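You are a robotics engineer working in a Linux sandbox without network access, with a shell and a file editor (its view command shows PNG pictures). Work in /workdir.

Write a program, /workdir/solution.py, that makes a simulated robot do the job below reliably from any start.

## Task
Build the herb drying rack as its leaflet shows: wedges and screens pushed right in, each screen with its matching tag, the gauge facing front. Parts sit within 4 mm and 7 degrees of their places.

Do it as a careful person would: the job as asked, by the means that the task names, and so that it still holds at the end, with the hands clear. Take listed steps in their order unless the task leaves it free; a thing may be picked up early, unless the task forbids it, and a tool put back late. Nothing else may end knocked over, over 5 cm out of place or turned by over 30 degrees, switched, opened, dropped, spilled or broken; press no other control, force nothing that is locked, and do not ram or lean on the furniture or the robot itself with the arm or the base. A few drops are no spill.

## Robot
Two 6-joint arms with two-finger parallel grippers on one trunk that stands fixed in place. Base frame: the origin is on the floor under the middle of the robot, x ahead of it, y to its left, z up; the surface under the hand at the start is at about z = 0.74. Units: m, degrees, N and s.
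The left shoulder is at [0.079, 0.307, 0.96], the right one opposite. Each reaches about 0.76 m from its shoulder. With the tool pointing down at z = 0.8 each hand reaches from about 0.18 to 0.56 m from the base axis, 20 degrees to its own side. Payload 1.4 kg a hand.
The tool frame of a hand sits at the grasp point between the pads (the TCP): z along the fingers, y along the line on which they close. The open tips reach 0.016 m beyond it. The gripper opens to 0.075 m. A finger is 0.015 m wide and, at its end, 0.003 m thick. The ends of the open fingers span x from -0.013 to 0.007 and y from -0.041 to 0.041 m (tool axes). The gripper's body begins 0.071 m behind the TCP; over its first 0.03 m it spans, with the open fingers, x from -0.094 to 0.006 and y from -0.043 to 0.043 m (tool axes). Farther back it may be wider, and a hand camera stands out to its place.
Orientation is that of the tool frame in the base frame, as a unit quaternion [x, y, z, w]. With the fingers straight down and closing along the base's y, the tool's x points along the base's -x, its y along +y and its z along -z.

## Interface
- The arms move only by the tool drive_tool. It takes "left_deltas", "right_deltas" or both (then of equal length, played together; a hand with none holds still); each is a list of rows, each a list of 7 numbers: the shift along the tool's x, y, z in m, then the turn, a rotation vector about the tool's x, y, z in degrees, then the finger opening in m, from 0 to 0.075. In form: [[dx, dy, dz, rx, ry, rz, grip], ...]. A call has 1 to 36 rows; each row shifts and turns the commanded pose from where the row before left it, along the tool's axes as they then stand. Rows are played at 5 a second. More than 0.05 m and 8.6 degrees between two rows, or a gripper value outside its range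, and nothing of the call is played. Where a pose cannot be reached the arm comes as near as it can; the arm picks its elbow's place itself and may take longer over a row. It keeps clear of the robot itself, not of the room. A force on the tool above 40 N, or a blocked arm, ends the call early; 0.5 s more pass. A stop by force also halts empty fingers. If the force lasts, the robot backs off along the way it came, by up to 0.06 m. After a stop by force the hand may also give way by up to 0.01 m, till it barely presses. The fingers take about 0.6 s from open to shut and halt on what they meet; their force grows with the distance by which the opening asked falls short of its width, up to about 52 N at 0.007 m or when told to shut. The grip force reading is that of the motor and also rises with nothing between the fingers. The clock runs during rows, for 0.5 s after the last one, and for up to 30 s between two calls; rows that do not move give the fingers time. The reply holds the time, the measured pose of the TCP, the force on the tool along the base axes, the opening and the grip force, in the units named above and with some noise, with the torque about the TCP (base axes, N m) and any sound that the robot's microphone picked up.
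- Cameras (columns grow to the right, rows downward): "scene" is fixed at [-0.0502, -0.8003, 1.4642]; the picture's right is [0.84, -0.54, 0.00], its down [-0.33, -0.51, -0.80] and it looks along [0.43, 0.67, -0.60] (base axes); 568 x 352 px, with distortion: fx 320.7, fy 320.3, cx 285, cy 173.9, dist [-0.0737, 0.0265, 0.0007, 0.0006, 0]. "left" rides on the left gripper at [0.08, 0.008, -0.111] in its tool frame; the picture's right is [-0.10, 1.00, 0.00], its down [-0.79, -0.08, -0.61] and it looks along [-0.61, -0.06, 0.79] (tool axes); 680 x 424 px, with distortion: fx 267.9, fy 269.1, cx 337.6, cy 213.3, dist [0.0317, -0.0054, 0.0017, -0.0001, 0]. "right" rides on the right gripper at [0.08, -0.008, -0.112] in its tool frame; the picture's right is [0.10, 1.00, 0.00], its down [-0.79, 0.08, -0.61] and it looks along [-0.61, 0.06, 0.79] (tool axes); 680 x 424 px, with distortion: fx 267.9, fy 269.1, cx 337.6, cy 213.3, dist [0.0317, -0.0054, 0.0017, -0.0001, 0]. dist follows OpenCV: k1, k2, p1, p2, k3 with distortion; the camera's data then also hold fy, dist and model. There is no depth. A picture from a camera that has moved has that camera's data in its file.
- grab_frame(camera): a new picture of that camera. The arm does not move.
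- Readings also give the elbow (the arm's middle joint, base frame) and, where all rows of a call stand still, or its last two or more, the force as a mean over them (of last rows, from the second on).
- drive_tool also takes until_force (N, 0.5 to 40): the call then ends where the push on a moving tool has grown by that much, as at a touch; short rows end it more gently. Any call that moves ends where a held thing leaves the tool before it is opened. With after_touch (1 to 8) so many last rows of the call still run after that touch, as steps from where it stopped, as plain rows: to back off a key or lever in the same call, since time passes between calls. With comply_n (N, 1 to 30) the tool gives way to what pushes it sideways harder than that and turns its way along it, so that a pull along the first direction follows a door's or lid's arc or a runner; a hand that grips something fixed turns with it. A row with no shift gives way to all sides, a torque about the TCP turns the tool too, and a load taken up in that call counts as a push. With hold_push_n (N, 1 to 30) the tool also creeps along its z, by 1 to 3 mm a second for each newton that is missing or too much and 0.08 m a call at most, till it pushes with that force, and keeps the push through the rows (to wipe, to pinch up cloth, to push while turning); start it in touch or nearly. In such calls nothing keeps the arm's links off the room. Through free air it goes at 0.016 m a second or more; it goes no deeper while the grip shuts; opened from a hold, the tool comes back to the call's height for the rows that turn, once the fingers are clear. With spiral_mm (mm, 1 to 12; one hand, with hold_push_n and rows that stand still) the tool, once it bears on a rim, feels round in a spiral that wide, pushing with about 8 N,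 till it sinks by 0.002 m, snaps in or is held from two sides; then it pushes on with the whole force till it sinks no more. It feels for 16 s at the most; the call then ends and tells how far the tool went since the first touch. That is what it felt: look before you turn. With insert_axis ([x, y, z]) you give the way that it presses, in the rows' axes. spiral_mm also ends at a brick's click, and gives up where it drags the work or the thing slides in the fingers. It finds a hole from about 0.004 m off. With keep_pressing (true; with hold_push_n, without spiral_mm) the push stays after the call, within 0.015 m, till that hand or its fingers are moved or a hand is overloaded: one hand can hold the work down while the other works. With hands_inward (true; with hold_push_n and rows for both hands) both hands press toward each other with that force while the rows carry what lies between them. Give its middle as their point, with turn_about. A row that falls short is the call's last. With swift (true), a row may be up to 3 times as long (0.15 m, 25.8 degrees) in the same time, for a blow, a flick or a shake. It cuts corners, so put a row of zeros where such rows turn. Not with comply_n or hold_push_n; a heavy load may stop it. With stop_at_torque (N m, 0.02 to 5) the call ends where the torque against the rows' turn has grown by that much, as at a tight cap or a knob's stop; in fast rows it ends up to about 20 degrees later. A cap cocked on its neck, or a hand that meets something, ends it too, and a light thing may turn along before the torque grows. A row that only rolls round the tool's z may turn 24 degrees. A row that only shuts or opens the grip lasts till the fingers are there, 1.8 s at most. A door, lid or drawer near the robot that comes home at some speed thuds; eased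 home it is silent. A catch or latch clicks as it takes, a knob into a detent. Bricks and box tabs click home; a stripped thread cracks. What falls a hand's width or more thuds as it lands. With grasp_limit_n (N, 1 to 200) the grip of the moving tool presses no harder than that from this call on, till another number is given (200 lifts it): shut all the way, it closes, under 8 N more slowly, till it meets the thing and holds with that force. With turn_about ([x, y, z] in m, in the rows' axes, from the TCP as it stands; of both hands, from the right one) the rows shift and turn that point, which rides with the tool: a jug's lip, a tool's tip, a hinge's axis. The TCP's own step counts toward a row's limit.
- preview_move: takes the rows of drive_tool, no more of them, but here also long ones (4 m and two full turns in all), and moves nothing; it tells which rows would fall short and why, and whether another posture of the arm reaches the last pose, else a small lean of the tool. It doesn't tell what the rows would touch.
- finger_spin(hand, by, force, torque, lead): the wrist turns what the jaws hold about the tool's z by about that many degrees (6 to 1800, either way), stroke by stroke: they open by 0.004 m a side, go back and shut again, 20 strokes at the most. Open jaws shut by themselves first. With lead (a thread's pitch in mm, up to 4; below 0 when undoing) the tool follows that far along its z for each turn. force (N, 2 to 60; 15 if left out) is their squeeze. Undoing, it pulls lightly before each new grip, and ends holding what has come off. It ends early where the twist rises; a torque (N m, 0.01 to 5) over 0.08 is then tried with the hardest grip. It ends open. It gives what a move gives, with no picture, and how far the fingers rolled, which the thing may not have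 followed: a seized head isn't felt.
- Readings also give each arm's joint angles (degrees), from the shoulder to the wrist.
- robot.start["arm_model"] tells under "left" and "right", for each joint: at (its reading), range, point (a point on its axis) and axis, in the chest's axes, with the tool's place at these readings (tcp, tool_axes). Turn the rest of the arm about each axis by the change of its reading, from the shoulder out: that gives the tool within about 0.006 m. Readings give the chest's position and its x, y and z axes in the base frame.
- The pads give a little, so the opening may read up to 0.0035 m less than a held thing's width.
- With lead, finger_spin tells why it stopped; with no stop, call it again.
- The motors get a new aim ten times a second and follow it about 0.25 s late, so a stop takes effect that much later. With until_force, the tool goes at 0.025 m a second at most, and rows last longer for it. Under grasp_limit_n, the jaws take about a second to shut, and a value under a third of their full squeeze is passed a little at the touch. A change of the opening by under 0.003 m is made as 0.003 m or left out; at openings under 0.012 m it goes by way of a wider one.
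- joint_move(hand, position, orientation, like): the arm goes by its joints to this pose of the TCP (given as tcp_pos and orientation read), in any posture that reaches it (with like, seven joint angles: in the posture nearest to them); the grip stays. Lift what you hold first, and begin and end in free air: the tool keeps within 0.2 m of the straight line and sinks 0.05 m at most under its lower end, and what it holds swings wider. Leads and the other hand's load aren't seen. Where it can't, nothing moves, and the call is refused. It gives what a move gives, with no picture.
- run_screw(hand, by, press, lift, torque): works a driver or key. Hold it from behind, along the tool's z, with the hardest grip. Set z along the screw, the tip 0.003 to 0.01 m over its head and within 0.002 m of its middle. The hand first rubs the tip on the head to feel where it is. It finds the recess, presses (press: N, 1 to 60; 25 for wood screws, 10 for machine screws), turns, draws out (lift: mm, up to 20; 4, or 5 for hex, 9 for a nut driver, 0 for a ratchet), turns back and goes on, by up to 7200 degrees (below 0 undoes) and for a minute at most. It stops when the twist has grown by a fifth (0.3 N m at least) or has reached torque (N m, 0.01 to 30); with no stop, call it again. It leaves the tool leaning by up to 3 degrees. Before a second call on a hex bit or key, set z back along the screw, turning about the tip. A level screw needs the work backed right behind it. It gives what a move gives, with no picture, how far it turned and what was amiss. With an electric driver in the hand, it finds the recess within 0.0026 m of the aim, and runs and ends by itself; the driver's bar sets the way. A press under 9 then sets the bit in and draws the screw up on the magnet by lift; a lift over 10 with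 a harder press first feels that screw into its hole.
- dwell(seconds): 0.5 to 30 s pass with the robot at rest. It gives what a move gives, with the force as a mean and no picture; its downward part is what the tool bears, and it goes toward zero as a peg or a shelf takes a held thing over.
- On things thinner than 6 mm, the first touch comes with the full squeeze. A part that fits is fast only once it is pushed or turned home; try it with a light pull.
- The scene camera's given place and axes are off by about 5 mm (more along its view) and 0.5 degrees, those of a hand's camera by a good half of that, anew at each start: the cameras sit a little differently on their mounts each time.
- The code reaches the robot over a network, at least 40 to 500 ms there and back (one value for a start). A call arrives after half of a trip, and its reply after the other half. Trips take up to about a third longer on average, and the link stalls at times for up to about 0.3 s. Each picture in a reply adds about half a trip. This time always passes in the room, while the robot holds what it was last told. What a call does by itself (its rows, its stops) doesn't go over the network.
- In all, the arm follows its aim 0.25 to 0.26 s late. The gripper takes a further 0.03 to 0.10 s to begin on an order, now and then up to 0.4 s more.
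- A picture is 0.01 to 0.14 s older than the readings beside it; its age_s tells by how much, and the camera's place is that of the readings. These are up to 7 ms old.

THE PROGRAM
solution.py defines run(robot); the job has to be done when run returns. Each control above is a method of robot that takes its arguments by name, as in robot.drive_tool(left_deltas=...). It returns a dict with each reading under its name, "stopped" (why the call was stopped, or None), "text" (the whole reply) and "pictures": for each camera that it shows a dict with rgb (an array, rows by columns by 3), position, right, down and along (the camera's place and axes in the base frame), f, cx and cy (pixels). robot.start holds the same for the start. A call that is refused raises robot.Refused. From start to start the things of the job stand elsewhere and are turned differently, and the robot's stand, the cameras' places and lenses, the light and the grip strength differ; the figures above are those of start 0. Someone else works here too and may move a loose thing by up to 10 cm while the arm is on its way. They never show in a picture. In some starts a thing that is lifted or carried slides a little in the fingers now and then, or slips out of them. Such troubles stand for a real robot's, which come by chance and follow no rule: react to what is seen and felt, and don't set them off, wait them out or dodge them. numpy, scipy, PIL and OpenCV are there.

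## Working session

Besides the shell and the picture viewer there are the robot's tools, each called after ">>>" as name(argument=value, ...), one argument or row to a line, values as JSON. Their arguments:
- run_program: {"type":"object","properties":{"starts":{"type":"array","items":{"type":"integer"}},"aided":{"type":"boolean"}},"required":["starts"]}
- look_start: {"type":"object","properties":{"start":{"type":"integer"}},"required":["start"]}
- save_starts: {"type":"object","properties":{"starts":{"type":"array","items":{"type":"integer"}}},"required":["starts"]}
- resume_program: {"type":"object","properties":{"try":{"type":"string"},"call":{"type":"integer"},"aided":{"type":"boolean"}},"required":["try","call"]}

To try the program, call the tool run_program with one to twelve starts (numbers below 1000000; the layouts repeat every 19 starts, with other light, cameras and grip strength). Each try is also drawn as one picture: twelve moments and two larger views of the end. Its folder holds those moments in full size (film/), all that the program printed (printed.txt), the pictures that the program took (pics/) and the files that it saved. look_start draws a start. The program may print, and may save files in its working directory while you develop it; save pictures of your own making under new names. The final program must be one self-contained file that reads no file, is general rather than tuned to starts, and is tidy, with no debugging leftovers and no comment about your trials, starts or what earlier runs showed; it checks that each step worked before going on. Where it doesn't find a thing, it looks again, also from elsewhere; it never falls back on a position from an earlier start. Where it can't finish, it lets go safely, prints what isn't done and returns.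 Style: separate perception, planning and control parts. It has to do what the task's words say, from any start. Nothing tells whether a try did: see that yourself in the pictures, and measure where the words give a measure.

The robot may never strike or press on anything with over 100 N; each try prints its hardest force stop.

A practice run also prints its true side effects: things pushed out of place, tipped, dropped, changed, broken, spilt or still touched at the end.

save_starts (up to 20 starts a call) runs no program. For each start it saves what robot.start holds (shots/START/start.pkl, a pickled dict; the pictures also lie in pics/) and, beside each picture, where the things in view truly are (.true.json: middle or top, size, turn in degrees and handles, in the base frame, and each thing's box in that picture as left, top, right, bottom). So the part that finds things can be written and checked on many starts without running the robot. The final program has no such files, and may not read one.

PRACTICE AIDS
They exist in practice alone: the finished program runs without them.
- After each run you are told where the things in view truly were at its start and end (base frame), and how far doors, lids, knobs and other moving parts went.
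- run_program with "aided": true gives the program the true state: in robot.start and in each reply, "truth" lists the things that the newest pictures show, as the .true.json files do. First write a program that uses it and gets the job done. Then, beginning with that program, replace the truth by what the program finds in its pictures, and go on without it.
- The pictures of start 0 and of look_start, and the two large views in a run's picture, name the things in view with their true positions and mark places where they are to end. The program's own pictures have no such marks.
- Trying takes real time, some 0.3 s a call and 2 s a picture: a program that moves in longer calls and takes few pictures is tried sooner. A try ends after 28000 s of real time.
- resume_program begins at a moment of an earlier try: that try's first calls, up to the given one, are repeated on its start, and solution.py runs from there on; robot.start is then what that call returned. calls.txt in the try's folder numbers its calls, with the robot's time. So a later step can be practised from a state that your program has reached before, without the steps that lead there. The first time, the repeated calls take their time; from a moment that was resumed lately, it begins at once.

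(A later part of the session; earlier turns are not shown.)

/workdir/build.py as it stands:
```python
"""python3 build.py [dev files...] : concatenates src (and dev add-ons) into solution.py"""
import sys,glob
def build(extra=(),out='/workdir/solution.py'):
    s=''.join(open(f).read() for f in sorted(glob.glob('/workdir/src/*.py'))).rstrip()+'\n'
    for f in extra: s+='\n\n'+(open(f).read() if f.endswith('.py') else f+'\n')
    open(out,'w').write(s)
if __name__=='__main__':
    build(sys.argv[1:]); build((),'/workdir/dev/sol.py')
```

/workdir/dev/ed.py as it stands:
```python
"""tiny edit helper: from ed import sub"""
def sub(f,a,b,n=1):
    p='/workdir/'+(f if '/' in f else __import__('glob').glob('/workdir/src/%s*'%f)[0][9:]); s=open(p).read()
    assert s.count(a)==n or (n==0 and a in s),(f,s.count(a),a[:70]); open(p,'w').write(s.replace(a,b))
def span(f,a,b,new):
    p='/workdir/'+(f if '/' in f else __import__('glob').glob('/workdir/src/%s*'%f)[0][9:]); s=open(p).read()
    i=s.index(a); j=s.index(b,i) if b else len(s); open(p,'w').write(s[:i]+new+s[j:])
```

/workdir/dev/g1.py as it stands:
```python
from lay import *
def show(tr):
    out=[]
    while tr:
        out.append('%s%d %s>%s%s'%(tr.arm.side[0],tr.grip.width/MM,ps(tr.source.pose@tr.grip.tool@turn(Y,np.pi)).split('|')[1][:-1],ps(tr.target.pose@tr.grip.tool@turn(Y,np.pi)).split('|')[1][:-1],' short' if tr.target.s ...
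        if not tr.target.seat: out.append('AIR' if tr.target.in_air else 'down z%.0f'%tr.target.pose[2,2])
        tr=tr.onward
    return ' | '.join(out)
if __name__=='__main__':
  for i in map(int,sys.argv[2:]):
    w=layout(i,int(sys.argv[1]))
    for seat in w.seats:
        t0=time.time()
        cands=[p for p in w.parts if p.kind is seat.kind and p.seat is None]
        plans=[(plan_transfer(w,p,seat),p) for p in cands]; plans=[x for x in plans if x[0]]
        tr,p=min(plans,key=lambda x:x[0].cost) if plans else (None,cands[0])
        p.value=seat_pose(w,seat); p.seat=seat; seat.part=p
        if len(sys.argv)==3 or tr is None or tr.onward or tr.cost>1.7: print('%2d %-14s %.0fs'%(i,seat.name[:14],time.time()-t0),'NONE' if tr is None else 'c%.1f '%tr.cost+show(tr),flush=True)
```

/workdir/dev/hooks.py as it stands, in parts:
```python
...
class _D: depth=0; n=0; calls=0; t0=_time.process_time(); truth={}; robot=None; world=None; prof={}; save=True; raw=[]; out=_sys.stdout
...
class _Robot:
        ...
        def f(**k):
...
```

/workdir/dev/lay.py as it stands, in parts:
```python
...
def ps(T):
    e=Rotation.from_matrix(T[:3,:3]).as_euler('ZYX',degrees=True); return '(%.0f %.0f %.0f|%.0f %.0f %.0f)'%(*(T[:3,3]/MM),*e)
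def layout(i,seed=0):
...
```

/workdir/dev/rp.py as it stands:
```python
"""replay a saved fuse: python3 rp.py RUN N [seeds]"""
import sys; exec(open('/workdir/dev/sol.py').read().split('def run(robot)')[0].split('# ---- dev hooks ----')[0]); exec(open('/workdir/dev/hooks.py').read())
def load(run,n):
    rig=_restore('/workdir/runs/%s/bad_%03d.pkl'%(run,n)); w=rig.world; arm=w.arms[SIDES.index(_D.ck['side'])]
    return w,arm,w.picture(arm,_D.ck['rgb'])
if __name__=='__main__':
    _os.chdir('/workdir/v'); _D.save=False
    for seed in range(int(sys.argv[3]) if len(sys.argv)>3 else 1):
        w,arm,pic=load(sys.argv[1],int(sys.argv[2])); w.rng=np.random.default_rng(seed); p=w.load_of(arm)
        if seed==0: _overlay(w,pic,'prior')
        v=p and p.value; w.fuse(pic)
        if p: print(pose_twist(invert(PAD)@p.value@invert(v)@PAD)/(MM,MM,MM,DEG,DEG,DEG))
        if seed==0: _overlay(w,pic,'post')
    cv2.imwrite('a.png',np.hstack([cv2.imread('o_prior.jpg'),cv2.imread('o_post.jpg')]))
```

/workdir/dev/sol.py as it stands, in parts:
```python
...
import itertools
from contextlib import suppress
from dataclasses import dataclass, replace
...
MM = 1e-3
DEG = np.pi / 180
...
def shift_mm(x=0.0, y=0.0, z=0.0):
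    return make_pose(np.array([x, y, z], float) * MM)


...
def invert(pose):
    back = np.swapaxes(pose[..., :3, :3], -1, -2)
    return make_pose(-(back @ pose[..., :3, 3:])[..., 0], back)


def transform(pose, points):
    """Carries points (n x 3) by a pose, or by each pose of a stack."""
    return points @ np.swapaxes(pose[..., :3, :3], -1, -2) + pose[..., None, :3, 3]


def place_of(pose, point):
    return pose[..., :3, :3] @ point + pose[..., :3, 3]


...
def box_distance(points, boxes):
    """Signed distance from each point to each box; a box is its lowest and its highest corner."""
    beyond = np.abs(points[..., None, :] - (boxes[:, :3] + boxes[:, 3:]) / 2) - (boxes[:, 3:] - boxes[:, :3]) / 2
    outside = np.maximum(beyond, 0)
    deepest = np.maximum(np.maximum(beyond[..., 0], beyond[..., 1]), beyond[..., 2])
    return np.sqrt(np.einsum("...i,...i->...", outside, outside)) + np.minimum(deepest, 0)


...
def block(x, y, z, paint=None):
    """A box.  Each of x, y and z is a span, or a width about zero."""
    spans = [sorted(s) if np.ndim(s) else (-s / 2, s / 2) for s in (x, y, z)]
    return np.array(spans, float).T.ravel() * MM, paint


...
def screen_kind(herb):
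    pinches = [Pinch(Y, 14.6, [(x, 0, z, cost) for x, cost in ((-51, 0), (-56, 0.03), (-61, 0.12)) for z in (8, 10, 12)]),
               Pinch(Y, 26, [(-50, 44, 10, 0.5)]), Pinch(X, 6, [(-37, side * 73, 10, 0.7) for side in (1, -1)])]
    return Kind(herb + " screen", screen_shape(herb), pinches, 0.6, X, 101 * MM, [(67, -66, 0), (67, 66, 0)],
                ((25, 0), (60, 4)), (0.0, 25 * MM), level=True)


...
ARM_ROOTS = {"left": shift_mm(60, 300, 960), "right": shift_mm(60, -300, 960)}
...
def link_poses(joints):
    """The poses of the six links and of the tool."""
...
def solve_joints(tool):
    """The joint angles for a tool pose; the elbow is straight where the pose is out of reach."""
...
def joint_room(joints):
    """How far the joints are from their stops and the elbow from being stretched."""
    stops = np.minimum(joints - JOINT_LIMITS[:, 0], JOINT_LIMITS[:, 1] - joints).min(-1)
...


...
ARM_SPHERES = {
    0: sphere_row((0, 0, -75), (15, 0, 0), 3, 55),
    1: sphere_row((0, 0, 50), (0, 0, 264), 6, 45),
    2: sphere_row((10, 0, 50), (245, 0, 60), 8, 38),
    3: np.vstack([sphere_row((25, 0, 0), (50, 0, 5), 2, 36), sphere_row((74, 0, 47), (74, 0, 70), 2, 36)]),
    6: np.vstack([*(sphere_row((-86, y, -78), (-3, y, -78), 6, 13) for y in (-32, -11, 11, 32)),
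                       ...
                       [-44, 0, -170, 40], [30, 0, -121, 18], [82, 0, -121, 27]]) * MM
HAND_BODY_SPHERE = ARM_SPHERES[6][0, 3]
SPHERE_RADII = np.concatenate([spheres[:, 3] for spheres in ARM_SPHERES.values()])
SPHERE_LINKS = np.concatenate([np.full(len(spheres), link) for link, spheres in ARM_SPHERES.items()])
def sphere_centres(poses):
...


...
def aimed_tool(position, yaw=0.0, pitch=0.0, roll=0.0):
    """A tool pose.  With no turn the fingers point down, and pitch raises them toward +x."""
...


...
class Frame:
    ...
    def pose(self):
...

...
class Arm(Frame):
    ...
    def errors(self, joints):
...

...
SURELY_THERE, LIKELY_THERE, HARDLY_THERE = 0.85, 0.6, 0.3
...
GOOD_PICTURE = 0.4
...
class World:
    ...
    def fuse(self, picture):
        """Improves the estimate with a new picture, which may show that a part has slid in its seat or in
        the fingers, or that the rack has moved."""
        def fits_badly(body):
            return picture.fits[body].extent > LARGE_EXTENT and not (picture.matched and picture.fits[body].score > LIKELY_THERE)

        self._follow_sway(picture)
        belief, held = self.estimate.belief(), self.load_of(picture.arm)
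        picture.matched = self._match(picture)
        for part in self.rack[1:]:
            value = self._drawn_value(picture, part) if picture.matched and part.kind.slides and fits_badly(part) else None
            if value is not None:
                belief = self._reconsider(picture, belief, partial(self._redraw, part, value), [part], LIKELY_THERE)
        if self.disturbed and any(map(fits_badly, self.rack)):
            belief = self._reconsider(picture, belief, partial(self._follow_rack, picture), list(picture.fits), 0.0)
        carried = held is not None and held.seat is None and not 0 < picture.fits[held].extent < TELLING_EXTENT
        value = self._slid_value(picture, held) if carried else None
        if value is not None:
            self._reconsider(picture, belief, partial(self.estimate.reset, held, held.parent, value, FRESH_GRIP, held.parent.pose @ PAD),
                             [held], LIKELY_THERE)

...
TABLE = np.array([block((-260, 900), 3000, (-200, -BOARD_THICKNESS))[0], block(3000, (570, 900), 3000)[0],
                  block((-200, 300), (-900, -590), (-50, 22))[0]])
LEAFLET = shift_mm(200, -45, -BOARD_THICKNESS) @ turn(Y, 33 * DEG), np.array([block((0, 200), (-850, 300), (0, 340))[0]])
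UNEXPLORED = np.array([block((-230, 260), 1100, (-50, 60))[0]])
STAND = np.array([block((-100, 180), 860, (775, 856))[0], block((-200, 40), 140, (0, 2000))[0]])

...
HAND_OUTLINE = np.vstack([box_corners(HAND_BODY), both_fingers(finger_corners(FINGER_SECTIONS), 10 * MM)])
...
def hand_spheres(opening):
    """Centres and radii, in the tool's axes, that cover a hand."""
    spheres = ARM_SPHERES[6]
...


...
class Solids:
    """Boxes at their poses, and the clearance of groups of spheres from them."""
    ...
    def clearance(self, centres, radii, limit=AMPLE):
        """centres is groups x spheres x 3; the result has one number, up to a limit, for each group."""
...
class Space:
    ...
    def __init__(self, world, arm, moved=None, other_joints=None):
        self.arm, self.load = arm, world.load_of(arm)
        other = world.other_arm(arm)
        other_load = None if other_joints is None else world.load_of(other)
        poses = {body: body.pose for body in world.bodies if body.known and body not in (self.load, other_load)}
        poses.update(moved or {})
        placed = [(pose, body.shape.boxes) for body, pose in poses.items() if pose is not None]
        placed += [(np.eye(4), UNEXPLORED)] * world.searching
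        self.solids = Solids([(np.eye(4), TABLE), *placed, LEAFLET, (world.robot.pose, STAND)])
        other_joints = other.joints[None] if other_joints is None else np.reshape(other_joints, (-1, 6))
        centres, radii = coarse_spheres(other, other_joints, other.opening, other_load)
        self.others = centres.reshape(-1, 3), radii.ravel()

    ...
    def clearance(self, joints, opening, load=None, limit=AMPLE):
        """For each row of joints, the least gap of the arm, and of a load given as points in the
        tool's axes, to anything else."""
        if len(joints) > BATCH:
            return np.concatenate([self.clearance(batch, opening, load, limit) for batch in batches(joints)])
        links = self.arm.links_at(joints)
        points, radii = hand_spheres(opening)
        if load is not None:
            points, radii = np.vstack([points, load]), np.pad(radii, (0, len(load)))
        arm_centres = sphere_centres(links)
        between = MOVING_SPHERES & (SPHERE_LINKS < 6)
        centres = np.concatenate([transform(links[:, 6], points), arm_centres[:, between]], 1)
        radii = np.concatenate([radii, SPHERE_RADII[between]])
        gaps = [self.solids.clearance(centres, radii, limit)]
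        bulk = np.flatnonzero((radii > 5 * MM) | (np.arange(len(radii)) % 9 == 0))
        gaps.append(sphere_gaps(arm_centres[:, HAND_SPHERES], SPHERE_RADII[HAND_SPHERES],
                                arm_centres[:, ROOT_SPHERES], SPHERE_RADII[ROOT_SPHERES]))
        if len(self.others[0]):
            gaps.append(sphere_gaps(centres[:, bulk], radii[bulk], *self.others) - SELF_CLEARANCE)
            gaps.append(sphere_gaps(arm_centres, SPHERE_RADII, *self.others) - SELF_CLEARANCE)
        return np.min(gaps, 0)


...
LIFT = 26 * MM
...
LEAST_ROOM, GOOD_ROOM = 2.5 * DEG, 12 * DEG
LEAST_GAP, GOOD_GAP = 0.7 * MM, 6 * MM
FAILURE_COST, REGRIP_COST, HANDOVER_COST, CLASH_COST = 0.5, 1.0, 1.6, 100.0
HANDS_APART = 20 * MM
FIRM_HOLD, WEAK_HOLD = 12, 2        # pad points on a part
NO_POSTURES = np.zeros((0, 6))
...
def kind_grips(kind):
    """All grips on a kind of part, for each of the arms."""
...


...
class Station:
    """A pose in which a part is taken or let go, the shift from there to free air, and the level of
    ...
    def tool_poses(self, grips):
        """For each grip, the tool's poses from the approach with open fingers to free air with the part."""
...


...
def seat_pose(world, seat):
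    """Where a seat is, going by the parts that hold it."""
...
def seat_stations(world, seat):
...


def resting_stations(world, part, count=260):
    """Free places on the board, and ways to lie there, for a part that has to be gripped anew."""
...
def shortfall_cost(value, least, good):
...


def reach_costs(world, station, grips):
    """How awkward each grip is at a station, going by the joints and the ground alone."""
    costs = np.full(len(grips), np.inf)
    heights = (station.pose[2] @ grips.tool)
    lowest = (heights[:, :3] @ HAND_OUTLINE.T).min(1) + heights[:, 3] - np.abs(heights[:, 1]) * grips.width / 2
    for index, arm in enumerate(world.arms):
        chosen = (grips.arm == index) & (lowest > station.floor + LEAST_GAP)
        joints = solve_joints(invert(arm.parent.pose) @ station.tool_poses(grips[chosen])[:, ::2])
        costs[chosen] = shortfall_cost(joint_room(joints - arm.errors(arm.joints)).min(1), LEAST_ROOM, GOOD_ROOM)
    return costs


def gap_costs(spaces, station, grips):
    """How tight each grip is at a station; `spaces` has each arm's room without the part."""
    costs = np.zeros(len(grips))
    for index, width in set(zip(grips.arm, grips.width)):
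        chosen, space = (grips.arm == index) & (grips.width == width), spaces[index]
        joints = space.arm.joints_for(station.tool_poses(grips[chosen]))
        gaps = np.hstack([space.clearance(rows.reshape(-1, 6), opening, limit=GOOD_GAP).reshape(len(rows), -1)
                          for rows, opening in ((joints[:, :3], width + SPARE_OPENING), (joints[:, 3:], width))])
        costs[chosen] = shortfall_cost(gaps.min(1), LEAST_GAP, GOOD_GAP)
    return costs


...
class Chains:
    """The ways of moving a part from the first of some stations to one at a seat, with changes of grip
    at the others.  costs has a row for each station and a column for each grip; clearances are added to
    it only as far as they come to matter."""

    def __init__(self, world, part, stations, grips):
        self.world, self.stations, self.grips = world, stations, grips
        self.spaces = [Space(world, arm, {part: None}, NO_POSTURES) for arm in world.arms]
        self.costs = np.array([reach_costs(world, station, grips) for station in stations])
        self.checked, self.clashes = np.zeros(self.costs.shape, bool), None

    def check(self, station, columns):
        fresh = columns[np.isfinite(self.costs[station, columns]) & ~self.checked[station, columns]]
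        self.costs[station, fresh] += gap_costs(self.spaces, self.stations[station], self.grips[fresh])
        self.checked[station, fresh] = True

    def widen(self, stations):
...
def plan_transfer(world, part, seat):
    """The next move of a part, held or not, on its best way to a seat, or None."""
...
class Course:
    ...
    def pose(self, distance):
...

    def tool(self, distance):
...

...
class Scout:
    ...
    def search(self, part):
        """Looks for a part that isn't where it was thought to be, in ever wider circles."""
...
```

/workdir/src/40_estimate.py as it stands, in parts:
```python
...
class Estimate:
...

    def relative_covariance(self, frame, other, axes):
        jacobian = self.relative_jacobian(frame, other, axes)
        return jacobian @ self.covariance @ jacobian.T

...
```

>>> run_program(
  starts=[1],
  aided=true,
)

```text
start 1: the program ran to its end; ended at 31 s after 80 calls; force stops 0; side effects: none; picture: runs/036_start1/film.png
truly, at the start (base frame, m): side frame middle [0.495, 0.283, 0.872], turned -90.0 degrees; side frame middle [0.496, 0.231, 0.872], turned 90.0 degrees; top bar middle [0.398, -0.528, 0.76], turned 117.0 degrees; wedge key middle [0.217, -0.454, 0.747], turned -32.0 degrees; wedge key middle [0.279, -0.533, 0.764], turned 67.0 degrees; humidity gauge middle [0.486, -0.503, 0.788], turned -90.0 degrees; nettle screen middle [0.328, -0.313, 0.76], turned -90.0 degrees; nettle tag middle [0.291, 0.226, 0.771], turned -90.0 degrees; calendula screen middle [0.488, 0.097, 0.76], turned -90.0 degrees; calendula tag middle [0.29, 0.288, 0.771], turned -90.0 degrees; lavender screen middle [0.328, 0.097, 0.76], turned -90.0 degrees; lavender tag middle [0.361, 0.226, 0.771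], turned -90.0 degrees; chamomile screen middle [0.488, -0.313, 0.76], turned -90.0 degrees; chamomile tag middle [0.36, 0.288, 0.771], turned -90.0 degrees; teal work board middle [0.406, -0.108, 0.757], turned -90.0 degrees; rack base middle [0.481, -0.108, 0.765], turned -90.0 degrees
truly, at the end (base frame, m): side frame middle [0.495, 0.283, 0.872], turned -90.0 degrees; side frame middle [0.496, 0.231, 0.872], turned 90.0 degrees; top bar middle [0.398, -0.528, 0.76], turned 117.0 degrees; wedge key middle [0.217, -0.454, 0.747], turned -32.0 degrees; wedge key middle [0.279, -0.533, 0.764], turned 67.0 degrees; humidity gauge middle [0.486, -0.503, 0.788], turned -90.0 degrees; nettle screen middle [0.328, -0.313, 0.76], turned -90.0 degrees; nettle tag middle [0.291, 0.226, 0.771], turned -90.0 degrees; calendula screen middle [0.488, 0.097, 0.76], turned -90.0 degrees; calendula tag middle [0.29, 0.288, 0.771], turned -90.0 degrees; lavender screen middle [0.328, 0.097, 0.76], turned -90.0 degrees; lavender tag middle [0.361, 0.226, 0.771], turned -90.0 degrees; chamomile screen middle [0.488, -0.313, 0.76], turned -90.0 degrees; chamomile tag middle [0.36, 0.288, 0.771], turned -90.0 degrees; teal work board middle [0.406, -0.108, 0.757], turned -90.0 degrees; rack base middle [0.481, -0.108, 0.765], turned -90.0 degrees
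```

```bash
cd /workdir; sed -n 2p runs/036_start1/log.txt | cut -c1-900
```

```text
right -0.313 0 15 0.774 "right hand would fall short: row 23, 24, 25, 26, 27, 28, 29, 30, 31, 32, 33, 34, 35 (row 23: the arm would meet the robot's body; short by 0.007 m and 0.0 degrees; no clear posture reaches the last pose from here; it does with the tool turned by [-10.0, 11.0, -3.0] degrees about the base axes)"
```

```bash
cd /workdir; cat > dev/t28.py <<'E'
import re,sys
exec(open('/workdir/dev/sol.py').read()); np.set_printoptions(precision=0,suppress=True,linewidth=200)
xs=np.linspace(.385,.215,35); S=np.array([block((-100,175),860,(775,848))[0]])
for l in open('/workdir/runs/036_start1/log.txt'):
    side,y,yaw,pitch,z=l.split()[:5]; y,yaw,pitch,z=map(float,(y,yaw,pitch,z))
    m=re.search(r"\(row (\d+): ([^;]*); short by (\S+) m",l)
    if m and 'body' not in m[2]: print(side[0],y,yaw,pitch,z,'row',m[1],m[2][:30]); continue
    x=xs[int(m[1])-1] if m else xs[-1]
    j=solve_joints(invert(ARM_ROOTS[side])@aimed_tool((x,y,z),yaw*DEG,pitch*DEG)); L=ARM_ROOTS[side]@link_poses(j)
    c=sphere_centres(L); d=box_distance(c,S).min(1)-SPHERE_RADII; d[SPHERE_LINKS<2]=1; i=d.argmin()
    print(side[0],y,int(yaw),int(pitch),z,'x %.0f'%(x/MM) if m else 'free','gap %.0f'%(d[i]/MM),'L%d r%.0f'%(SPHERE_LINKS[i],SPHERE_RADII[i]/MM),c[i]/MM)
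E
python3 dev/t28.py | grep -v "^l\|^r -0.42" 
```

```text
r -0.313 0 0 0.774 free gap 30 L6 r17 [ 127. -322.  895.]
r -0.313 0 15 0.774 x 275 gap 3 L6 r17 [ 159. -322.  868.]
r -0.313 0 30 0.774 x 310 gap -19 L6 r17 [ 173. -322.  835.]
r -0.313 0 50 0.774 x 315 gap -26 L6 r17 [ 166. -322.  784.]
r -0.313 0 30 0.8 x 310 gap -4 L6 r17 [ 173. -322.  861.]
r -0.313 0 50 0.82 x 320 gap -21 L6 r17 [ 171. -322.  830.]
r -0.313 0.0 70.0 0.84 row 4 joint 3 at its end (1 is at th
r -0.313 0.0 70.0 0.88 row 7 joint 3 at its end (1 is at th
r -0.1 0 0 0.774 free gap 30 L6 r17 [ 127. -109.  895.]
r -0.1 0 15 0.774 x 275 gap 3 L6 r17 [ 159. -109.  868.]
r -0.1 0 30 0.774 x 310 gap -19 L6 r17 [ 173. -109.  835.]
r -0.1 0 50 0.774 x 315 gap -26 L6 r17 [ 166. -109.  784.]
r -0.1 0 30 0.8 x 310 gap -4 L6 r17 [ 173. -109.  861.]
r -0.1 0 50 0.82 x 320 gap -21 L6 r17 [ 171. -109.  830.]
r -0.1 0 70 0.84 x 315 gap -21 L6 r17 [ 171. -109.  799.]
r -0.1 0 70 0.88 x 315 gap -21 L6 r17 [ 171. -109.  839.]
r -0.0 0.0 0.0 0.774 row 3 the arm would meet the other a
r -0.0 0.0 15.0 0.774 row 1 the arm would meet the other a
r -0.0 0.0 30.0 0.774 row 1 the arm would meet the other a
r -0.0 0.0 50.0 0.774 row 1 the arm would meet the other a
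r -0.0 0.0 30.0 0.8 row 1 the arm would meet the other a
r -0.0 0.0 50.0 0.82 row 1 the arm would meet the other a
r -0.0 0.0 70.0 0.84 row 1 the arm would meet the other a
r -0.0 0.0 70.0 0.88 row 1 the arm would meet the other a
r -0.2 40 0 0.774 free gap 9 L6 r13 [ 197. -174.  852.]
r -0.2 40 15 0.774 x 250 gap 3 L6 r17 [ 167. -282.  868.]
r -0.2 40 30 0.774 x 275 gap -28 L6 r17 [ 164. -281.  835.]
r -0.2 40.0 50.0 0.774 row 22 joint 3 at its end (1 is at th
r -0.2 40 30 0.8 x 275 gap -4 L6 r17 [ 164. -281.  861.]
r -0.2 40 50 0.82 x 280 gap -32 L6 r17 [ 160. -289.  830.]
r -0.2 40.0 70.0 0.84 row 12 joint 3 at its end (1 is at th
r -0.2 40.0 70.0 0.88 row 15 joint 3 at its end (1 is at th
r -0.2 80 0 0.774 x 220 gap 2 L6 r13 [ 189. -191.  852.]
r -0.2 80 15 0.774 x 225 gap 3 L6 r13 [ 190. -211.  850.]
r -0.2 80 30 0.774 x 225 gap -1 L6 r13 [ 187. -230.  843.]
r -0.2 80 50 0.774 x 230 gap 0 L6 r13 [ 188. -251.  826.]
r -0.2 80 30 0.8 x 225 gap 5 L6 r17 [ 192. -333.  861.]
r -0.2 80 50 0.82 x 230 gap 3 L6 r17 [ 195. -345.  830.]
r -0.2 80 70 0.84 x 230 gap 4 L6 r17 [ 196. -340.  799.]
r -0.2 80 70 0.88 free gap -11 L6 r17 [ 181. -340.  839.]
r -0.2 -50 0 0.774 free gap 5 L6 r13 [ 192. -223.  852.]
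r -0.2 -50 15 0.774 x 245 gap 3 L6 r17 [ 163. -117.  868.]
r -0.2 -50 30 0.774 x 270 gap -17 L6 r17 [ 175. -101.  835.]
r -0.2 -50 50 0.774 x 275 gap -20 L6 r17 [172. -91. 784.]
r -0.2 -50 30 0.8 x 270 gap -4 L6 r17 [ 175. -101.  861.]
r -0.2 -50 50 0.82 x 275 gap -20 L6 r17 [172. -91. 830.]
r -0.2 -50.0 70.0 0.84 row 15 joint 6 at its end (1 is at th
r -0.2 -50.0 70.0 0.88 row 15 joint 6 at its end (1 is at th
```

```bash
cd /workdir/dev; export OMP_NUM_THREADS=1 OPENBLAS_NUM_THREADS=1; cat > e12.py <<'E'
from ed import *
sub('50','block((-100, 180), 860, (775, 856))','block((-100, 178), 860, (775, 853))')
sub('25','(-37, side * 73, 10, 0.7)','(-37, side * 73, 10, 1.5)')
E
PYTHONPATH=. python3 e12.py; cd ..; python3 build.py; cd dev; cat lay.py | head -40; cat > g6.py <<'E'
from g1 import *
for i,k in [(10,5),(1,9),(17,7),(6,6)]:
    w=layout(i,0)
    for seat in w.seats[:k]:
        p=next(p for p in w.parts if p.kind is seat.kind and p.seat is None); p.value=seat_pose(w,seat); p.seat=seat; seat.part=p
    p=w.parts[k]; print(i,p.name,ps(p.pose),ps(invert(w.robot.pose)@p.pose))
    g=kind_grips(p.kind); c=Chains(w,p,[Station(p.pose,LIFT*Z),*seat_stations(w,w.seats[k])],g)
    for s in range(len(c.stations)):
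        c.check(s,np.arange(len(g))); t=c.costs[s]+g.cost; ok=np.isfinite(t)
        print('  station',s,{'%s%d'%('lr'[a],x/MM):(int((ok&(g.width==x)&(g.arm==a)).sum()),round(float(t[(g.width==x)&(g.arm==a)].min()),1)) for x in set(g.width) for a in (0,1) if (ok&(g.width==x)&(g.arm==a)).any()})
    tr=plan_transfer(w,p,w.seats[k]); print('  ',tr and ('%.1f'%tr.cost,show(tr)))
E
python3 g6.py
```

```text
"""true layouts as worlds"""
import json,pickle,time,sys,numpy as np
import sol as S; from sol import *
BO=[(0.452,-0.122,-5),(0.406,-0.108,0),(0.435,-0.058,5),(0.495,-0.036,0),(0.472,0.011,-2),(0.509,-0.094,-2),(0.437,-0.032,0),(0.428,-0.138,-1),(0.481,-0.069,-5),(0.481,-0.048,-6),(0.405,0.048,2),(0.452,-0.074,3),(0.381,-0.126,-5),(0.473,-0.136,-4),(0.445,0.069,1),(0.402,-0.023,0),(0.399,-0.049,6),(0.484,-0.04,-7),(0.414,0,-6)]
def ps(T):
    e=Rotation.from_matrix(T[:3,:3]).as_euler('ZYX',degrees=True); return '(%.0f %.0f %.0f|%.0f %.0f %.0f)'%(*(T[:3,3]/MM),*e)
def layout(i,seed=0):
    rng=np.random.default_rng(seed); w=World(pickle.load(open(f'/workdir/shots/{i}/start.pkl','rb'))); w.rng=rng
    B=make_pose([BO[i][0],BO[i][1],0.752])@turn(Z,BO[i][2]*DEG); w.robot.value=invert(B); w.searching=False
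    if seed:
        for a in w.arms: a.value=a.value+JOINT_ERROR_SPREAD*rng.normal(size=24)
    T={}
    for c in ['scene','left','right']:
        for t in json.load(open(f'/workdir/shots/{i}/pics/000_{c}.true.json'))['things']: T[(t['name'],tuple(t['centre']))]=t
    T=list(T.values()); used={}
    for p in w.parts:
        k=used[p.name]=used.get(p.name,-1)+1; p.known=True
        ts=[t for t in T if p.name in t['name']]
        if 'frame' in p.name or 'tag' in p.name: p.value=HOLDER_POSES[p.name][k]; continue
        if k>=len(ts):
            print('missing',i,p.name); p.value=shift_mm(*{'wedge':(-50,-330,0),'calendula screen':(82,205,0),'lavender screen':(-78,205,0),'chamomile screen':(82,-205,0)}[p.name]); continue
        t=ts[k]; yaw=(t['yaw']+90-BO[i][2])*DEG; R=turn(Z,yaw+(np.pi/2 if p.name in('top bar','wedge') and 0 else 0))
        if p.name=='top bar': R=turn(Z,yaw)
        if p.name=='wedge': R=turn(Z,yaw-np.pi/2)@turn(X,t['tilt']*DEG)
        if p.name=='gauge' and t['tilt']: R=R@turn(X,t['tilt']*DEG)
        c=place_of(invert(B),np.array(t['centre'])); p.value=make_pose(c)@R@make_pose(-p.shape.centre)
        if not(p.name=='gauge' and abs(t['centre'][2]-0.788)<0.001): p.value=Ground(w,p).dropped(p.shape.probes,p.value[None])[0]
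    return w
10 nettle screen (-77 -205 0|0 0 0) (335 -160 752|2 0 0)
  station 0 {'l26': (2, 1.1), 'l14': (51, 0.4), 'r14': (38, 0.4), 'l6': (3, 2.6), 'r6': (3, 2.6)}
  station 1 {'l14': (59, 0.2), 'r14': (60, 0.2)}
  station 2 {'l14': (95, 0.2), 'r14': (97, 0.2), 'l6': (3, 2.2), 'r6': (3, 2.1)}
   None
1 lavender screen (-78 205 0|0 0 0) (328 97 752|0 0 0)
  station 0 {'r26': (2, 1.3), 'l14': (38, 0.4), 'r14': (44, 0.4), 'l6': (3, 2.6), 'r6': (3, 2.6)}
  station 1 {'l26': (9, 0.9), 'r26': (9, 0.9), 'l14': (179, 0.2), 'r14': (179, 0.2)}
  station 2 {'l26': (15, 0.8), 'r26': (15, 0.8), 'l14': (212, 0.2), 'r14': (224, 0.2), 'l6': (9, 2.0), 'r6': (12, 2.1)}
   ('3.5', 'l6 -90 -45 -0>-90 -45 0 short')
17 calendula screen (98 215 0|85 0 0) (607 161 752|78 0 0)
  station 0 {'l6': (3, 2.6)}
  station 1 {'l26': (9, 0.9), 'r26': (9, 0.9), 'l14': (264, 0.2), 'r14': (264, 0.2)}
  station 2 {'l26': (14, 0.8), 'r26': (14, 0.8), 'l14': (338, 0.2), 'r14': (342, 0.2), 'l6': (10, 2.0), 'r6': (8, 2.0)}
   ('4.6', 'l6 -5 -35 0>-72 -35 0 | down z1 | l14 18 -50 -0>-0 -50 -0')
6 nettle tag (-115 334 5|0 0 0) (322 302 757|0 0 0)
  station 0 {'l36': (286, 1.0), 'l4': (104, 0.3), 'r4': (2, 1.0)}
  station 1 {'l36': (140, 0.7), 'r36': (140, 0.7)}
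  station 2 {'l36': (158, 0.8), 'r36': (158, 0.8), 'r4': (1, 1.0)}
  station 3 {'l36': (99, 0.7), 'r36': (99, 0.7)}
   ('3.7', 'l4 -90 5 0>-34 5 0 | down z1 | r36 56 -55 -0>-0 -55 -0')
```

```bash
cd /workdir; cat > dev/t28.py <<'E'
import re,sys
exec(open('/workdir/dev/sol.py').read()); np.set_printoptions(precision=0,suppress=True,linewidth=200)
xs=np.linspace(.385,.215,35); D=[]
for l in open('/workdir/runs/036_start1/log.txt'):
    side,y,yaw,pitch,z=l.split()[:5]; y,yaw,pitch,z=map(float,(y,yaw,pitch,z))
    m=re.search(r"\(row (\d+): ([^;]*); short by (\S+) m",l)
    if m and 'body' not in m[2]: continue
    for x,blocked in ([(xs[int(m[1])-1],1),(xs[int(m[1])-2],0)] if m else [(xs[-1],0)]):
        j=solve_joints(invert(ARM_ROOTS[side])@aimed_tool((x,y,z),yaw*DEG,pitch*DEG)); L=ARM_ROOTS[side]@link_poses(j)
        p,r=hand_spheres(0.03); D.append((transform(L[6],p),blocked,(side[0],y,yaw,pitch,z)))
C=np.array([d[0] for d in D]); B=np.array([d[1] for d in D]); cam=p[:,0]>50*MM; res=[]
for F in range(150,182,3):
  for T in range(838,880,3):
   for W in (860,900):
    d=box_distance(C.reshape(-1,3),np.array([block((-100,F),W,(775,T))[0]])).min(1).reshape(C.shape[:2])-r
    db,dc=d[:,~cam].min(1)/MM,d[:,cam].min(1)/MM
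    for mb in range(0,32,2):
      for mc in range(-16,16,2):
        g=np.minimum(db-mb,dc-mc); res.append((np.where(B,np.maximum(g,0),np.maximum(-g,0)).sum(),F,T,W,mb,mc,g))
res.sort(key=lambda r:r[0])
for x in res[:8]: print(x[:6])
g=res[0][6]; print([(d[2],d[1],round(v)) for d,v in zip(D,g) if (v>1.5 if d[1] else v<-1.5)])
E
python3 dev/t28.py
```

```text
(np.float64(32.533609058918856), 165, 859, 860, 12, -8)
(np.float64(32.533609058918856), 165, 859, 900, 12, -8)
(np.float64(32.721741052989984), 171, 865, 860, 6, -14)
(np.float64(32.721741052989984), 171, 865, 900, 6, -14)
(np.float64(33.148876218998545), 165, 859, 860, 10, -8)
(np.float64(33.148876218998545), 165, 859, 900, 10, -8)
(np.float64(33.321076793223504), 171, 865, 860, 4, -14)
(np.float64(33.321076793223504), 171, 865, 900, 4, -14)
[(('r', -0.313, 0.0, 50.0, 0.774), 0, -3), (('r', -0.1, 0.0, 50.0, 0.774), 0, -3), (('r', -0.2, 40.0, 30.0, 0.774), 0, -5), (('r', -0.2, 40.0, 30.0, 0.8), 0, -4), (('r', -0.2, 40.0, 50.0, 0.82), 0, -9), (('r', -0.2, -50.0, 0.0, 0.774), 0, -2), (('r', -0.42, 0.0, 50.0, 0.774), 0, -3)]
```

```bash
cd /workdir/dev; export OMP_NUM_THREADS=1 OPENBLAS_NUM_THREADS=1; cat > e12.py <<'E'
from ed import *
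sub('50','STAND = np.array([block((-100, 178), 860, (775, 853))[0], block((-200, 40), 140, (0, 2000))[0]])\n',
'''STAND = np.array([block((-100, 159), 860, (775, 853))[0], block((-200, 40), 140, (0, 2000))[0]])
STAND_MARGIN = 20 * MM      # which the robot keeps by itself with all but its cameras
''')
sub('50','''        self.solids = Solids([(np.eye(4), TABLE), *placed, LEAFLET, (world.robot.pose, STAND)])
''','''        self.solids, self.stand = Solids([(np.eye(4), TABLE), *placed, LEAFLET]), Solids([(world.robot.pose, STAND)])
''')
sub('50','''        points, radii = hand_spheres(opening)
        if load is not None:
''','''        points, radii = hand_spheres(opening)
        on_camera = np.flatnonzero(points[:, 0] > 50 * MM)
        if load is not None:
''')
sub('50','''        gaps = [self.solids.clearance(centres, radii, limit)]
''','''        margins = STAND_MARGIN * ~np.isin(np.arange(len(radii)), on_camera)
        gaps = [self.solids.clearance(centres, radii, limit), self.stand.clearance(centres, radii + margins, limit)]
''')
E
PYTHONPATH=. python3 e12.py; cd ..; python3 build.py; cd dev; python3 g6.py | grep -v station
```

```text
10 nettle screen (-77 -205 0|0 0 0) (335 -160 752|2 0 0)
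   None
1 lavender screen (-78 205 0|0 0 0) (328 97 752|0 0 0)
   ('3.5', 'l6 -90 -45 -0>-90 -45 0 short')
17 calendula screen (98 215 0|85 0 0) (607 161 752|78 0 0)
   ('4.2', 'l6 -5 -35 0>-46 -35 0 | down z1 | r14 44 -45 -0>-0 -45 0')
6 nettle tag (-115 334 5|0 0 0) (322 302 757|0 0 0)
   ('3.7', 'l4 -90 5 0>-34 5 0 | down z1 | r36 56 -55 -0>-0 -55 -0')
```

```bash
cd /workdir/dev; export OMP_NUM_THREADS=1 OPENBLAS_NUM_THREADS=1; cat > g7.py <<'E'
from g1 import *
for i,k in [(10,5),(1,9)]:
    w=layout(i,0)
    for seat in w.seats[:k]:
        p=next(p for p in w.parts if p.kind is seat.kind and p.seat is None); p.value=seat_pose(w,seat); p.seat=seat; seat.part=p
    p=w.parts[k]; print(i,p.name,ps(p.pose),ps(invert(w.robot.pose)@p.pose),[ps(q.pose) for q in w.parts if 'screen' in q.name and not q.seat])
    g=kind_grips(p.kind); c=Chains(w,p,[Station(p.pose,LIFT*Z),*seat_stations(w,w.seats[k])],g)
    pitch=np.round(np.arctan2(g.tool[:,0,2],-g.tool[:,2,2])/DEG); flip=g.tool[:,1,1]<0
    for s in range(len(c.stations)):
        c.check(s,np.arange(len(g))); ok=np.isfinite(c.costs[s])&(abs(g.width-.0146)<1e-4)
        print('  station',s,sorted(set(pitch[ok&~flip].astype(int).tolist())),'flip',sorted(set(pitch[ok&flip].astype(int).tolist())))
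    rs=resting_stations(w,p); print(len(rs),[ps(s.pose) for s in rs[:12]]); print(w.board.shape.bounds,w.base.shape.bounds)
E
python3 g7.py
```

```text
10 nettle screen (-77 -205 0|0 0 0) (335 -160 752|2 0 0) ['(-77 -205 0|0 0 0)', '(82 205 0|0 0 0)', '(-78 205 0|0 0 0)', '(99 -194 0|179 0 0)']
  station 0 [-15, -10, -5, 0, 5, 10] flip [-15, -10, -5, 0]
  station 1 [20, 25, 30, 35] flip []
  station 2 [15, 20, 25, 30, 35] flip []
260 ['(-52 -282 0|-59 -0 0)', '(10 -331 0|-126 -0 0)', '(-87 -92 0|162 -0 0)', '(66 -345 0|81 -0 -0)', '(-76 -355 0|22 -0 -0)', '(66 -349 0|83 -0 0)', '(-85 -170 0|141 -0 0)', '(-94 -248 0|155 -0 0)', '(-57 -213 0|-97 -0 0)', '(-99 -64 0|-24 -0 0)', '(-109 -67 0|93 -0 0)', '(-89 -205 0|-127 -0 0)']
[[-0.165 -0.43  -0.012  0.165  0.43   0.022]] [[-0.06  -0.095  0.     0.06   0.095  0.026]]
1 lavender screen (-78 205 0|0 0 0) (328 97 752|0 0 0) ['(-78 205 0|0 0 0)', '(82 -205 0|0 0 0)']
  station 0 [-15, -10, -5, 0, 5, 10] flip [-5]
  station 1 [25, 30, 35, 40, 45, 50, 55, 60] flip []
  station 2 [15, 20, 25, 30, 35, 40, 45, 50, 55, 60] flip []
260 ['(-52 -282 0|-59 -0 0)', '(-93 359 0|19 -0 0)', '(-27 186 0|57 -0 0)', '(-86 147 0|-140 -0 0)', '(-87 -92 0|162 -0 0)', '(-37 -266 0|-166 -0 0)', '(-115 187 0|-25 -0 0)', '(-96 79 0|-151 -0 -0)', '(-76 -355 0|22 -0 -0)', '(-72 200 0|134 -0 0)', '(66 -349 0|83 -0 0)', '(105 210 0|153 -0 0)']
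[[-0.165 -0.43  -0.012  0.165  0.43   0.022]] [[-0.06  -0.095  0.     0.06   0.095  0.026]]
```

```bash
cd /workdir/dev; export OMP_NUM_THREADS=1 OPENBLAS_NUM_THREADS=1; cat > e12.py <<'E'
from ed import *
span('52','def reach_costs(','def gap_costs(','''def reach_costs(world, station, grips):
    """How awkward each grip is at a station, going by the joints, the ground and the robot's stand alone."""
    costs = np.full(len(grips), np.inf)
    heights = station.pose[2] @ grips.tool
    lowest = (heights[:, :3] @ HAND_OUTLINE.T).min(1) + heights[:, 3] - np.abs(heights[:, 1]) * grips.width / 2
    cameras = transform(invert(world.robot.pose) @ station.pose, place_of(grips.tool, CAMERA_SPHERE[:3]))
    free = (lowest > station.floor + LEAST_GAP) & (box_distance(cameras, STAND).min(1) > CAMERA_SPHERE[3])
    for index, arm in enumerate(world.arms):
        chosen = (grips.arm == index) & free
        joints = solve_joints(invert(arm.parent.pose) @ station.tool_poses(grips[chosen])[:, ::2])
        costs[chosen] = shortfall_cost(joint_room(joints - arm.errors(arm.joints)).min(1), LEAST_ROOM, GOOD_ROOM)
    return costs


''')
sub('30','HAND_BODY_SPHERE = ','CAMERA_SPHERE = ARM_SPHERES[6][-2:].mean(0)\nHAND_BODY_SPHERE = ')
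sub('52','''        self.costs[station, fresh] += gap_costs(self.spaces, self.stations[station], self.grips[fresh])
        self.checked[station, fresh] = True
''','''        self.costs[station, fresh] += gap_costs(self.spaces, self.stations[station], self.grips[fresh]) - self.mistrust[station]
        self.checked[station, fresh] = True
        self.costs[station, ~self.checked[station]] += MISTRUST
        self.mistrust[station] += MISTRUST
''')
sub('52','''        self.checked, self.clashes = np.zeros(self.costs.shape, bool), None
''','''        self.checked, self.mistrust, self.clashes = np.zeros(self.costs.shape, bool), defaultdict(float), None
''')
sub('52','''    it only as far as they come to matter."""''','''    it only as far as they come to matter, and each check at a station makes its unchecked grips seem dearer."""''')
sub('52','HANDS_APART = 20 * MM\n','MISTRUST = 0.04\nHANDS_APART = 20 * MM\n')
sub('00','from contextlib','from collections import defaultdict\nfrom contextlib')
E
PYTHONPATH=. python3 e12.py; cd ..; python3 build.py; cd dev; time python3 g6.py | grep -v station
```

```text
10 nettle screen (-77 -205 0|0 0 0) (335 -160 752|2 0 0)
   ('1.9', 'r14 -0 -0 0>83 -0 0 | down z1 | r14 83 -30 0>-0 -30 0')
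1 lavender screen (-78 205 0|0 0 0) (328 97 752|0 0 0)
   ('2.0', 'r14 -0 -0 0>81 -0 -0 | down z1 | r14 81 -30 0>-0 -30 0')
17 calendula screen (98 215 0|85 0 0) (607 161 752|78 0 0)
   ('4.2', 'l6 -5 -35 0>-46 -35 0 | down z1 | r14 44 -45 -0>-0 -45 0')
6 nettle tag (-115 334 5|0 0 0) (322 302 757|0 0 0)
   ('3.7', 'l4 -90 5 0>-34 5 0 | down z1 | r36 56 -55 -0>-0 -55 -0')
real	1m8.489s
user	1m4.801s
sys	0m0.294s
```

```bash
cd /workdir/dev; export OMP_NUM_THREADS=1 OPENBLAS_NUM_THREADS=1; cat > lint.py <<'E'
"""undefined / unused names and attributes"""
import ast,builtins,re,collections
s=open('/workdir/dev/sol.py').read(); t=ast.parse(s); g={}; exec(s,g)
import symtable
def walk(tb):
    for x in tb.get_symbols():
        if x.is_global() and x.is_referenced() and x.get_name() not in g and not hasattr(builtins,x.get_name()): print('undefined',x.get_name(),'in',tb.get_name())
        if tb.get_type()=='function' and x.is_local() and not x.is_referenced() and x.get_name() not in('_','self','.0') and not any(x.get_name() in [y.get_name() for y in c.get_symbols()] for c in tb.get_children()): print('unused local',x.get_name(),'in',tb.get_name())
    for c in tb.get_children(): walk(c)
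walk(symtable.symtable(s,'s','exec'))
n=collections.Counter(re.findall(r'\w+',s))
print('unused',[k for k in g if n[k]==1 and k!='run']+[f.name for f in ast.walk(t) if isinstance(f,ast.FunctionDef) and n[f.name]==1 and not f.name.startswith('__')])
defs={f.name for f in ast.walk(t) if isinstance(f,ast.FunctionDef)}|{a.attr for a in ast.walk(t) if isinstance(a,ast.Attribute) and isinstance(a.ctx,ast.Store)}|{a.target.id for a in ast.walk(t) if isinstance(a,ast.AnnAssign)}
import numpy as np,cv2,itertools
known=defs|{x for o in (np,np.ndarray,np.linalg,np.random,np.random.Generator,np.add,cv2,list,dict,set,str,itertools,g['Rotation']) for x in dir(o)}
print('attrs',{a.attr for a in ast.walk(t) if isinstance(a,ast.Attribute)}-known); print('lines',s.count('\n'),'longest',max(map(len,s.split('\n'))))
E
python3 lint.py; cat > t29.py <<'E'
from rp import *
import rp
rp._D.save=False
for run,n in (('035_start2',152),('035_start2',158),('035_start2',107)):
  for d in (0,7,-7):
    w,arm,pic=load(run,n); p=[p for p in w.parts if 'screen' in p.name and p.seat][-1]; v=p.value; p.value=v@shift_mm(d); t=rp._time.time(); w.fuse(pic); print('   ',d,(p.value-v)[:3,3]/MM,round(rp._time.time()-t,1))
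E
python3 t29.py | cut -c1-150
```

```text
undefined quarter in top
undefined spheres in top
undefined link in top
undefined z in top
undefined x in top
unused local name in genexpr
unused local middle in wedge_shape
unused local tangents in gauge_shape
unused local arcs in gauge_shape
unused local hub in gauge_shape
unused local thickness in finger_points
unused local poses in sphere_centres
unused local opening in hand_hulls
unused local camera in hidden_sketch
unused local part in held_by
unused local sight in _search
unused local coarsest in _search
unused local sight in _match
unused local modes in _mode_scores
unused local sight in _mode_scores
unused local fits in genexpr
unused local sight in lay_on
unused local part in __init__
unused local local in colour_map
unused local centres in view_scores
unused local gap in clear
unused local points in clear
unused local radii in clear
unused local pose in seat_stations
unused local radii in hand_clashes
unused local part in __init__
unused local shunned in plan_transfer
unused local gaps in paced
unused local pitch in find_board
unused local arms in view_of
unused local reach in find
unused local pictures in survey
unused local name in survey
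unused local seat in choose
unused ['run', 'relative_covariance']
attrs {'vertices', 'grab_frame', 'equations', 'stop', 'joint_move', 'dwell', 'drive_tool', 'Refused', 'start', 'CELL'}
lines 3212 longest 140
    3 c689  pic 152 left OK 0.53 cals 0.29/-0.7/455 lavs 0.26/-0.3/593 lavt 0.30/0.0/145 chat 0.32/-0.4/113
    3 c689      LEAN 2.5
    0 [ 0. -0.  0.] 3.1
    7 c689  pic 152 left OK 0.47 sidf 0.30/-0.0/138 cals 0.27/-0.6/467 lavs 0.14/-0.4/682 lavt 0.10/-0.2/209 chas 0.20/0.3/814 chat 0.31/-0.4/113
    7 [7. 0. 0.] 3.7
   11 c689  pic 152 left OK 0.47 cals 0.29/-0.7/430 lavs 0.19/-0.2/470 chas -0.01/0.1/784 chat 0.33/-0.4/113
    -7 [-7. -0.  0.] 4.4
   15 c701  pic 158 left OK 0.56 cals 0.34/-0.5/460 lavs 0.31/-0.0/593 chat 0.37/-0.4/115
    0 [-0. -0.  0.] 3.0
   19 c701  pic 158 left OK 0.51 cals 0.35/-0.4/472 lavs 0.20/-0.2/675 lavt 0.31/-0.2/174 chas 0.19/0.1/727 chat 0.37/-0.4/115
    7 [7. 0. 0.] 4.0
   23 c701  pic 158 left OK 0.51 cals 0.35/-0.5/441 lavs 0.26/-0.2/461 chas 0.01/0.0/750 chat 0.37/-0.4/115
    -7 [-7.  -0.  -0.1] 4.7
   25 c490  pic 107 left OK 1.00 calt 0.46/-0.4/93
   25 c490      LEAN 0.7
    0 [ 0.  0. -0.] 1.1
   26 c490  pic 107 left OK 1.00 calt 0.46/-0.4/93
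    7 [ 7. -0.  0.] 1.1
   27 c490  pic 107 left OK 1.00 calt 0.46/-0.4/93
    -7 [-7.   0.  -0.1] 1.1
```

```bash
cd /workdir/dev; export OMP_NUM_THREADS=1 OPENBLAS_NUM_THREADS=1; sed -i "/unused local/d; s/x.get_name() not in g and/tb.get_name()!='top' and x.get_name() not in g and/" lint.py; cat > e12.py <<'E'
from ed import *
sub('44','partial(self._redraw, part, value), [part], LIKELY_THERE)','partial(self._redraw, part, value), [part], GOOD_PICTURE)')
span('40','    def relative_covariance(','    def ','')
E
grep -n "def relative_covariance" -A6 ../src/40_estimate.py; sed -i "s/^span.*//" e12.py; PYTHONPATH=. python3 e12.py; cd ..; python3 - <<'E'
import re
p='/workdir/src/40_estimate.py'; s=open(p).read(); i=s.index('    def relative_covariance('); j=s.index('\n\n',i)+2; open(p,'w').write(s[:i]+s[j:])
E
python3 build.py; cd dev; sed -i "s/('035_start2',107)/('035_start2',85),('035_start6',120)/" t29.py; ls ../runs/035_start6/bad* | tr '\n' ' ' | sed 's/[^ ]*bad_//g'; python3 t29.py | grep -v " pic \|LEAN"
```

```text
147:    def relative_covariance(self, frame, other, axes):
148-        jacobian = self.relative_jacobian(frame, other, axes)
149-        return jacobian @ self.covariance @ jacobian.T
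150-
151-    def values(self):
152-        return [frame.value for frame in self.frames]
153-
064.pkl 084.pkl 085.pkl 090.pkl 091.pkl 093.pkl 094.pkl 096.pkl 107.pkl 110.pkl 111.pkl 113.pkl 114.pkl 115.pkl 118.pkl 119.pkl 121.pkl 122.pkl 124.pkl 125.pkl 127.pkl 128.pkl 130.pkl 131.pkl 133.pkl 134.pkl 135.pkl 136.pkl 137.pkl 138.pkl 139.pkl 140.pkl 141.pkl 142.pkl 143.pkl 144.pkl 145.pkl 146.pkl 147.pkl 148.pkl     0 [ 0. -0.  0.] 3.2
    7 [ 0.1 -0.   0.1] 4.1
    -7 [ 0.1 -0.   0.1] 4.5
    0 [-0. -0.  0.] 3.4
    7 [-0.   0.   0.1] 4.6
    -7 [-0.   0.   0.1] 5.0
    0 [ 0.   0.1 -0.4] 1.7
    7 [ 0.   0.1 -0.4] 3.0
    -7 [ 0.   0.1 -0.4] 2.7Traceback (most recent call last):
  File "/workdir/dev/t29.py", line 6, in <module>
    w,arm,pic=load(run,n); p=[p for p in w.parts if 'screen' in p.name and p.seat][-1]; v=p.value; p.value=v@shift_mm(d); t=rp._time.time(); w.fuse(pic); print('   ',d,(p.value-v)[:3,3]/MM,round(rp._time.time()-t,1))
              ~~~~^^^^^^^
  File "/workdir/dev/rp.py", line 4, in load
    rig=_restore('/workdir/runs/%s/bad_%03d.pkl'%(run,n)); w=rig.world; arm=w.arms[SIDES.index(_D.ck['side'])]
  File "<string>", line 105, in _restore
FileNotFoundError: [Errno 2] No such file or directory: '/workdir/runs/035_start6/bad_120.pkl'
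```

```bash
cd /workdir; ./lb 035_start2 110 162 | cut -c1-120; echo; ./lb 035_start3 585 660 | cut -c1-130;  ./lb 035_start3 | grep -B3 "doesn't get" | cut -c1-130
```

```text
c112 plan top bar l48 c0.58 (-86 27 17|-43 -54 -0) > (74 10 221|-90 -55 0)
c122 ERR top b [1.6 2.1 4.3] tilt 3/0
c125 ERR top b [-1.1 -0.4 4.3] tilt 0/3
c127 ERR top b [-1.1 0.5 4.2] tilt 0/3
c129 ERR top b [ 0.8 -1.4 4.2] tilt 0/3
c131 ERR top b [ 0.5 -0.4 4.2] tilt 0/3
c141 stir err [-1.7 1.8 -3.9] rem 29.1/35 side [-0.6 2.7 -2.3 -1.5 2.7 -0. ]
c144 stir err [ 0.3 -2. 3.9] rem 7.7/35 side [ 0.3 -2.1 0. 0. -2.2 -1.3]
c146 stir err [-0.2 -2.5 4.6] rem 7.5/35 side [-0.2 -2.5 0. -0.2 -2.5 -1.1]
c148 stir err [ 1. -3.3 4.2] rem 6.8/35 side [ 0.1 -3.9 0. 0.8 -3.9 -2. ]
c150 stir err [ 0. -2.4 3.3] rem 6.5/35 side [-0.5 -2.7 0. -0.3 -2.7 -1.8]
c152 stir err [ 0.1 -2.7 3.8] rem 6.2/35 side [-0.6 -3. 0. -0.2 -3. -2.1]
c154 stir err [-0.3 -2.9 3.8] rem 6.0/35 side [-0.1 -2.6 0. -0.2 -2.6 -1.8]
c161 SEATED top bar off (0.0 0.1 -0.5|-0.3 0.1 -0.3)
c161 ==== STEP right wedge
c161 plan wedge r14 c2.03 (-160 -303 23|-133 -3 -0) > (-62 -328 22|-35 -5 0)
c161 plan wedge r13 c0.71 (-59 -395 24|-88 -25 0) > (69 -42 244|-0 -25 0) short 19

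c589 SEATED chamomile screen off (-1.2 0.4 -0.1|0.2 0.1 -0.0)
c589 ==== STEP chamomile tag
c589 plan chamomile tag l36 c1.23 (-49 396 34|-0 -44 -0) > (6 44 196|0 -44 0)
c602 path right 5s NONE
c612 stir err [-2.4 1.7 -4.2] rem 4.8/12 side [-3.4 1.1 -0.1 -3.3 1.1 0. ]
c620 SEATED chamomile tag off (0.5 0.0 0.9|-0.4 -0.5 -0.4)
c620 ==== STEP gauge
c620 plan gauge r44 c0.33 (73 -395 45|1 -60 0) > (68 1 247|-0 -59 0)
c655 SEATED gauge off (-0.3 -0.2 -0.5|0.3 -0.4 -0.9)
c655 ==== ROUND True
c657 SEATED right frame off (0.7 -0.1 0.3|0.2 -0.0 -0.1)
c659 SEATED left frame off (-0.4 -0.1 0.2|0.1 0.0 0.2)
c495 ==== STEP chamomile screen
c495 plan chamomile screen r14 c0.49 (26 -204 21|0 -24 -0) > (3 0 183|-0 -25 -0)
c507 settle FAILED err [5.9 1.9 5.2] 
c508 !!  right hand doesn't get to its place
--
c719 SEATED calendula screen off (-2.6 0.1 0.1|-0.1 0.1 -0.2)
c719 plan push calendula screen r14 c0.40 (-10 0 95|0 -79 -0) > (-7 -0 95|-0 -79 0)
c731 settle FAILED err [-7.9 10.3 9.5] 
c732 !!  right hand doesn't get to its place
```

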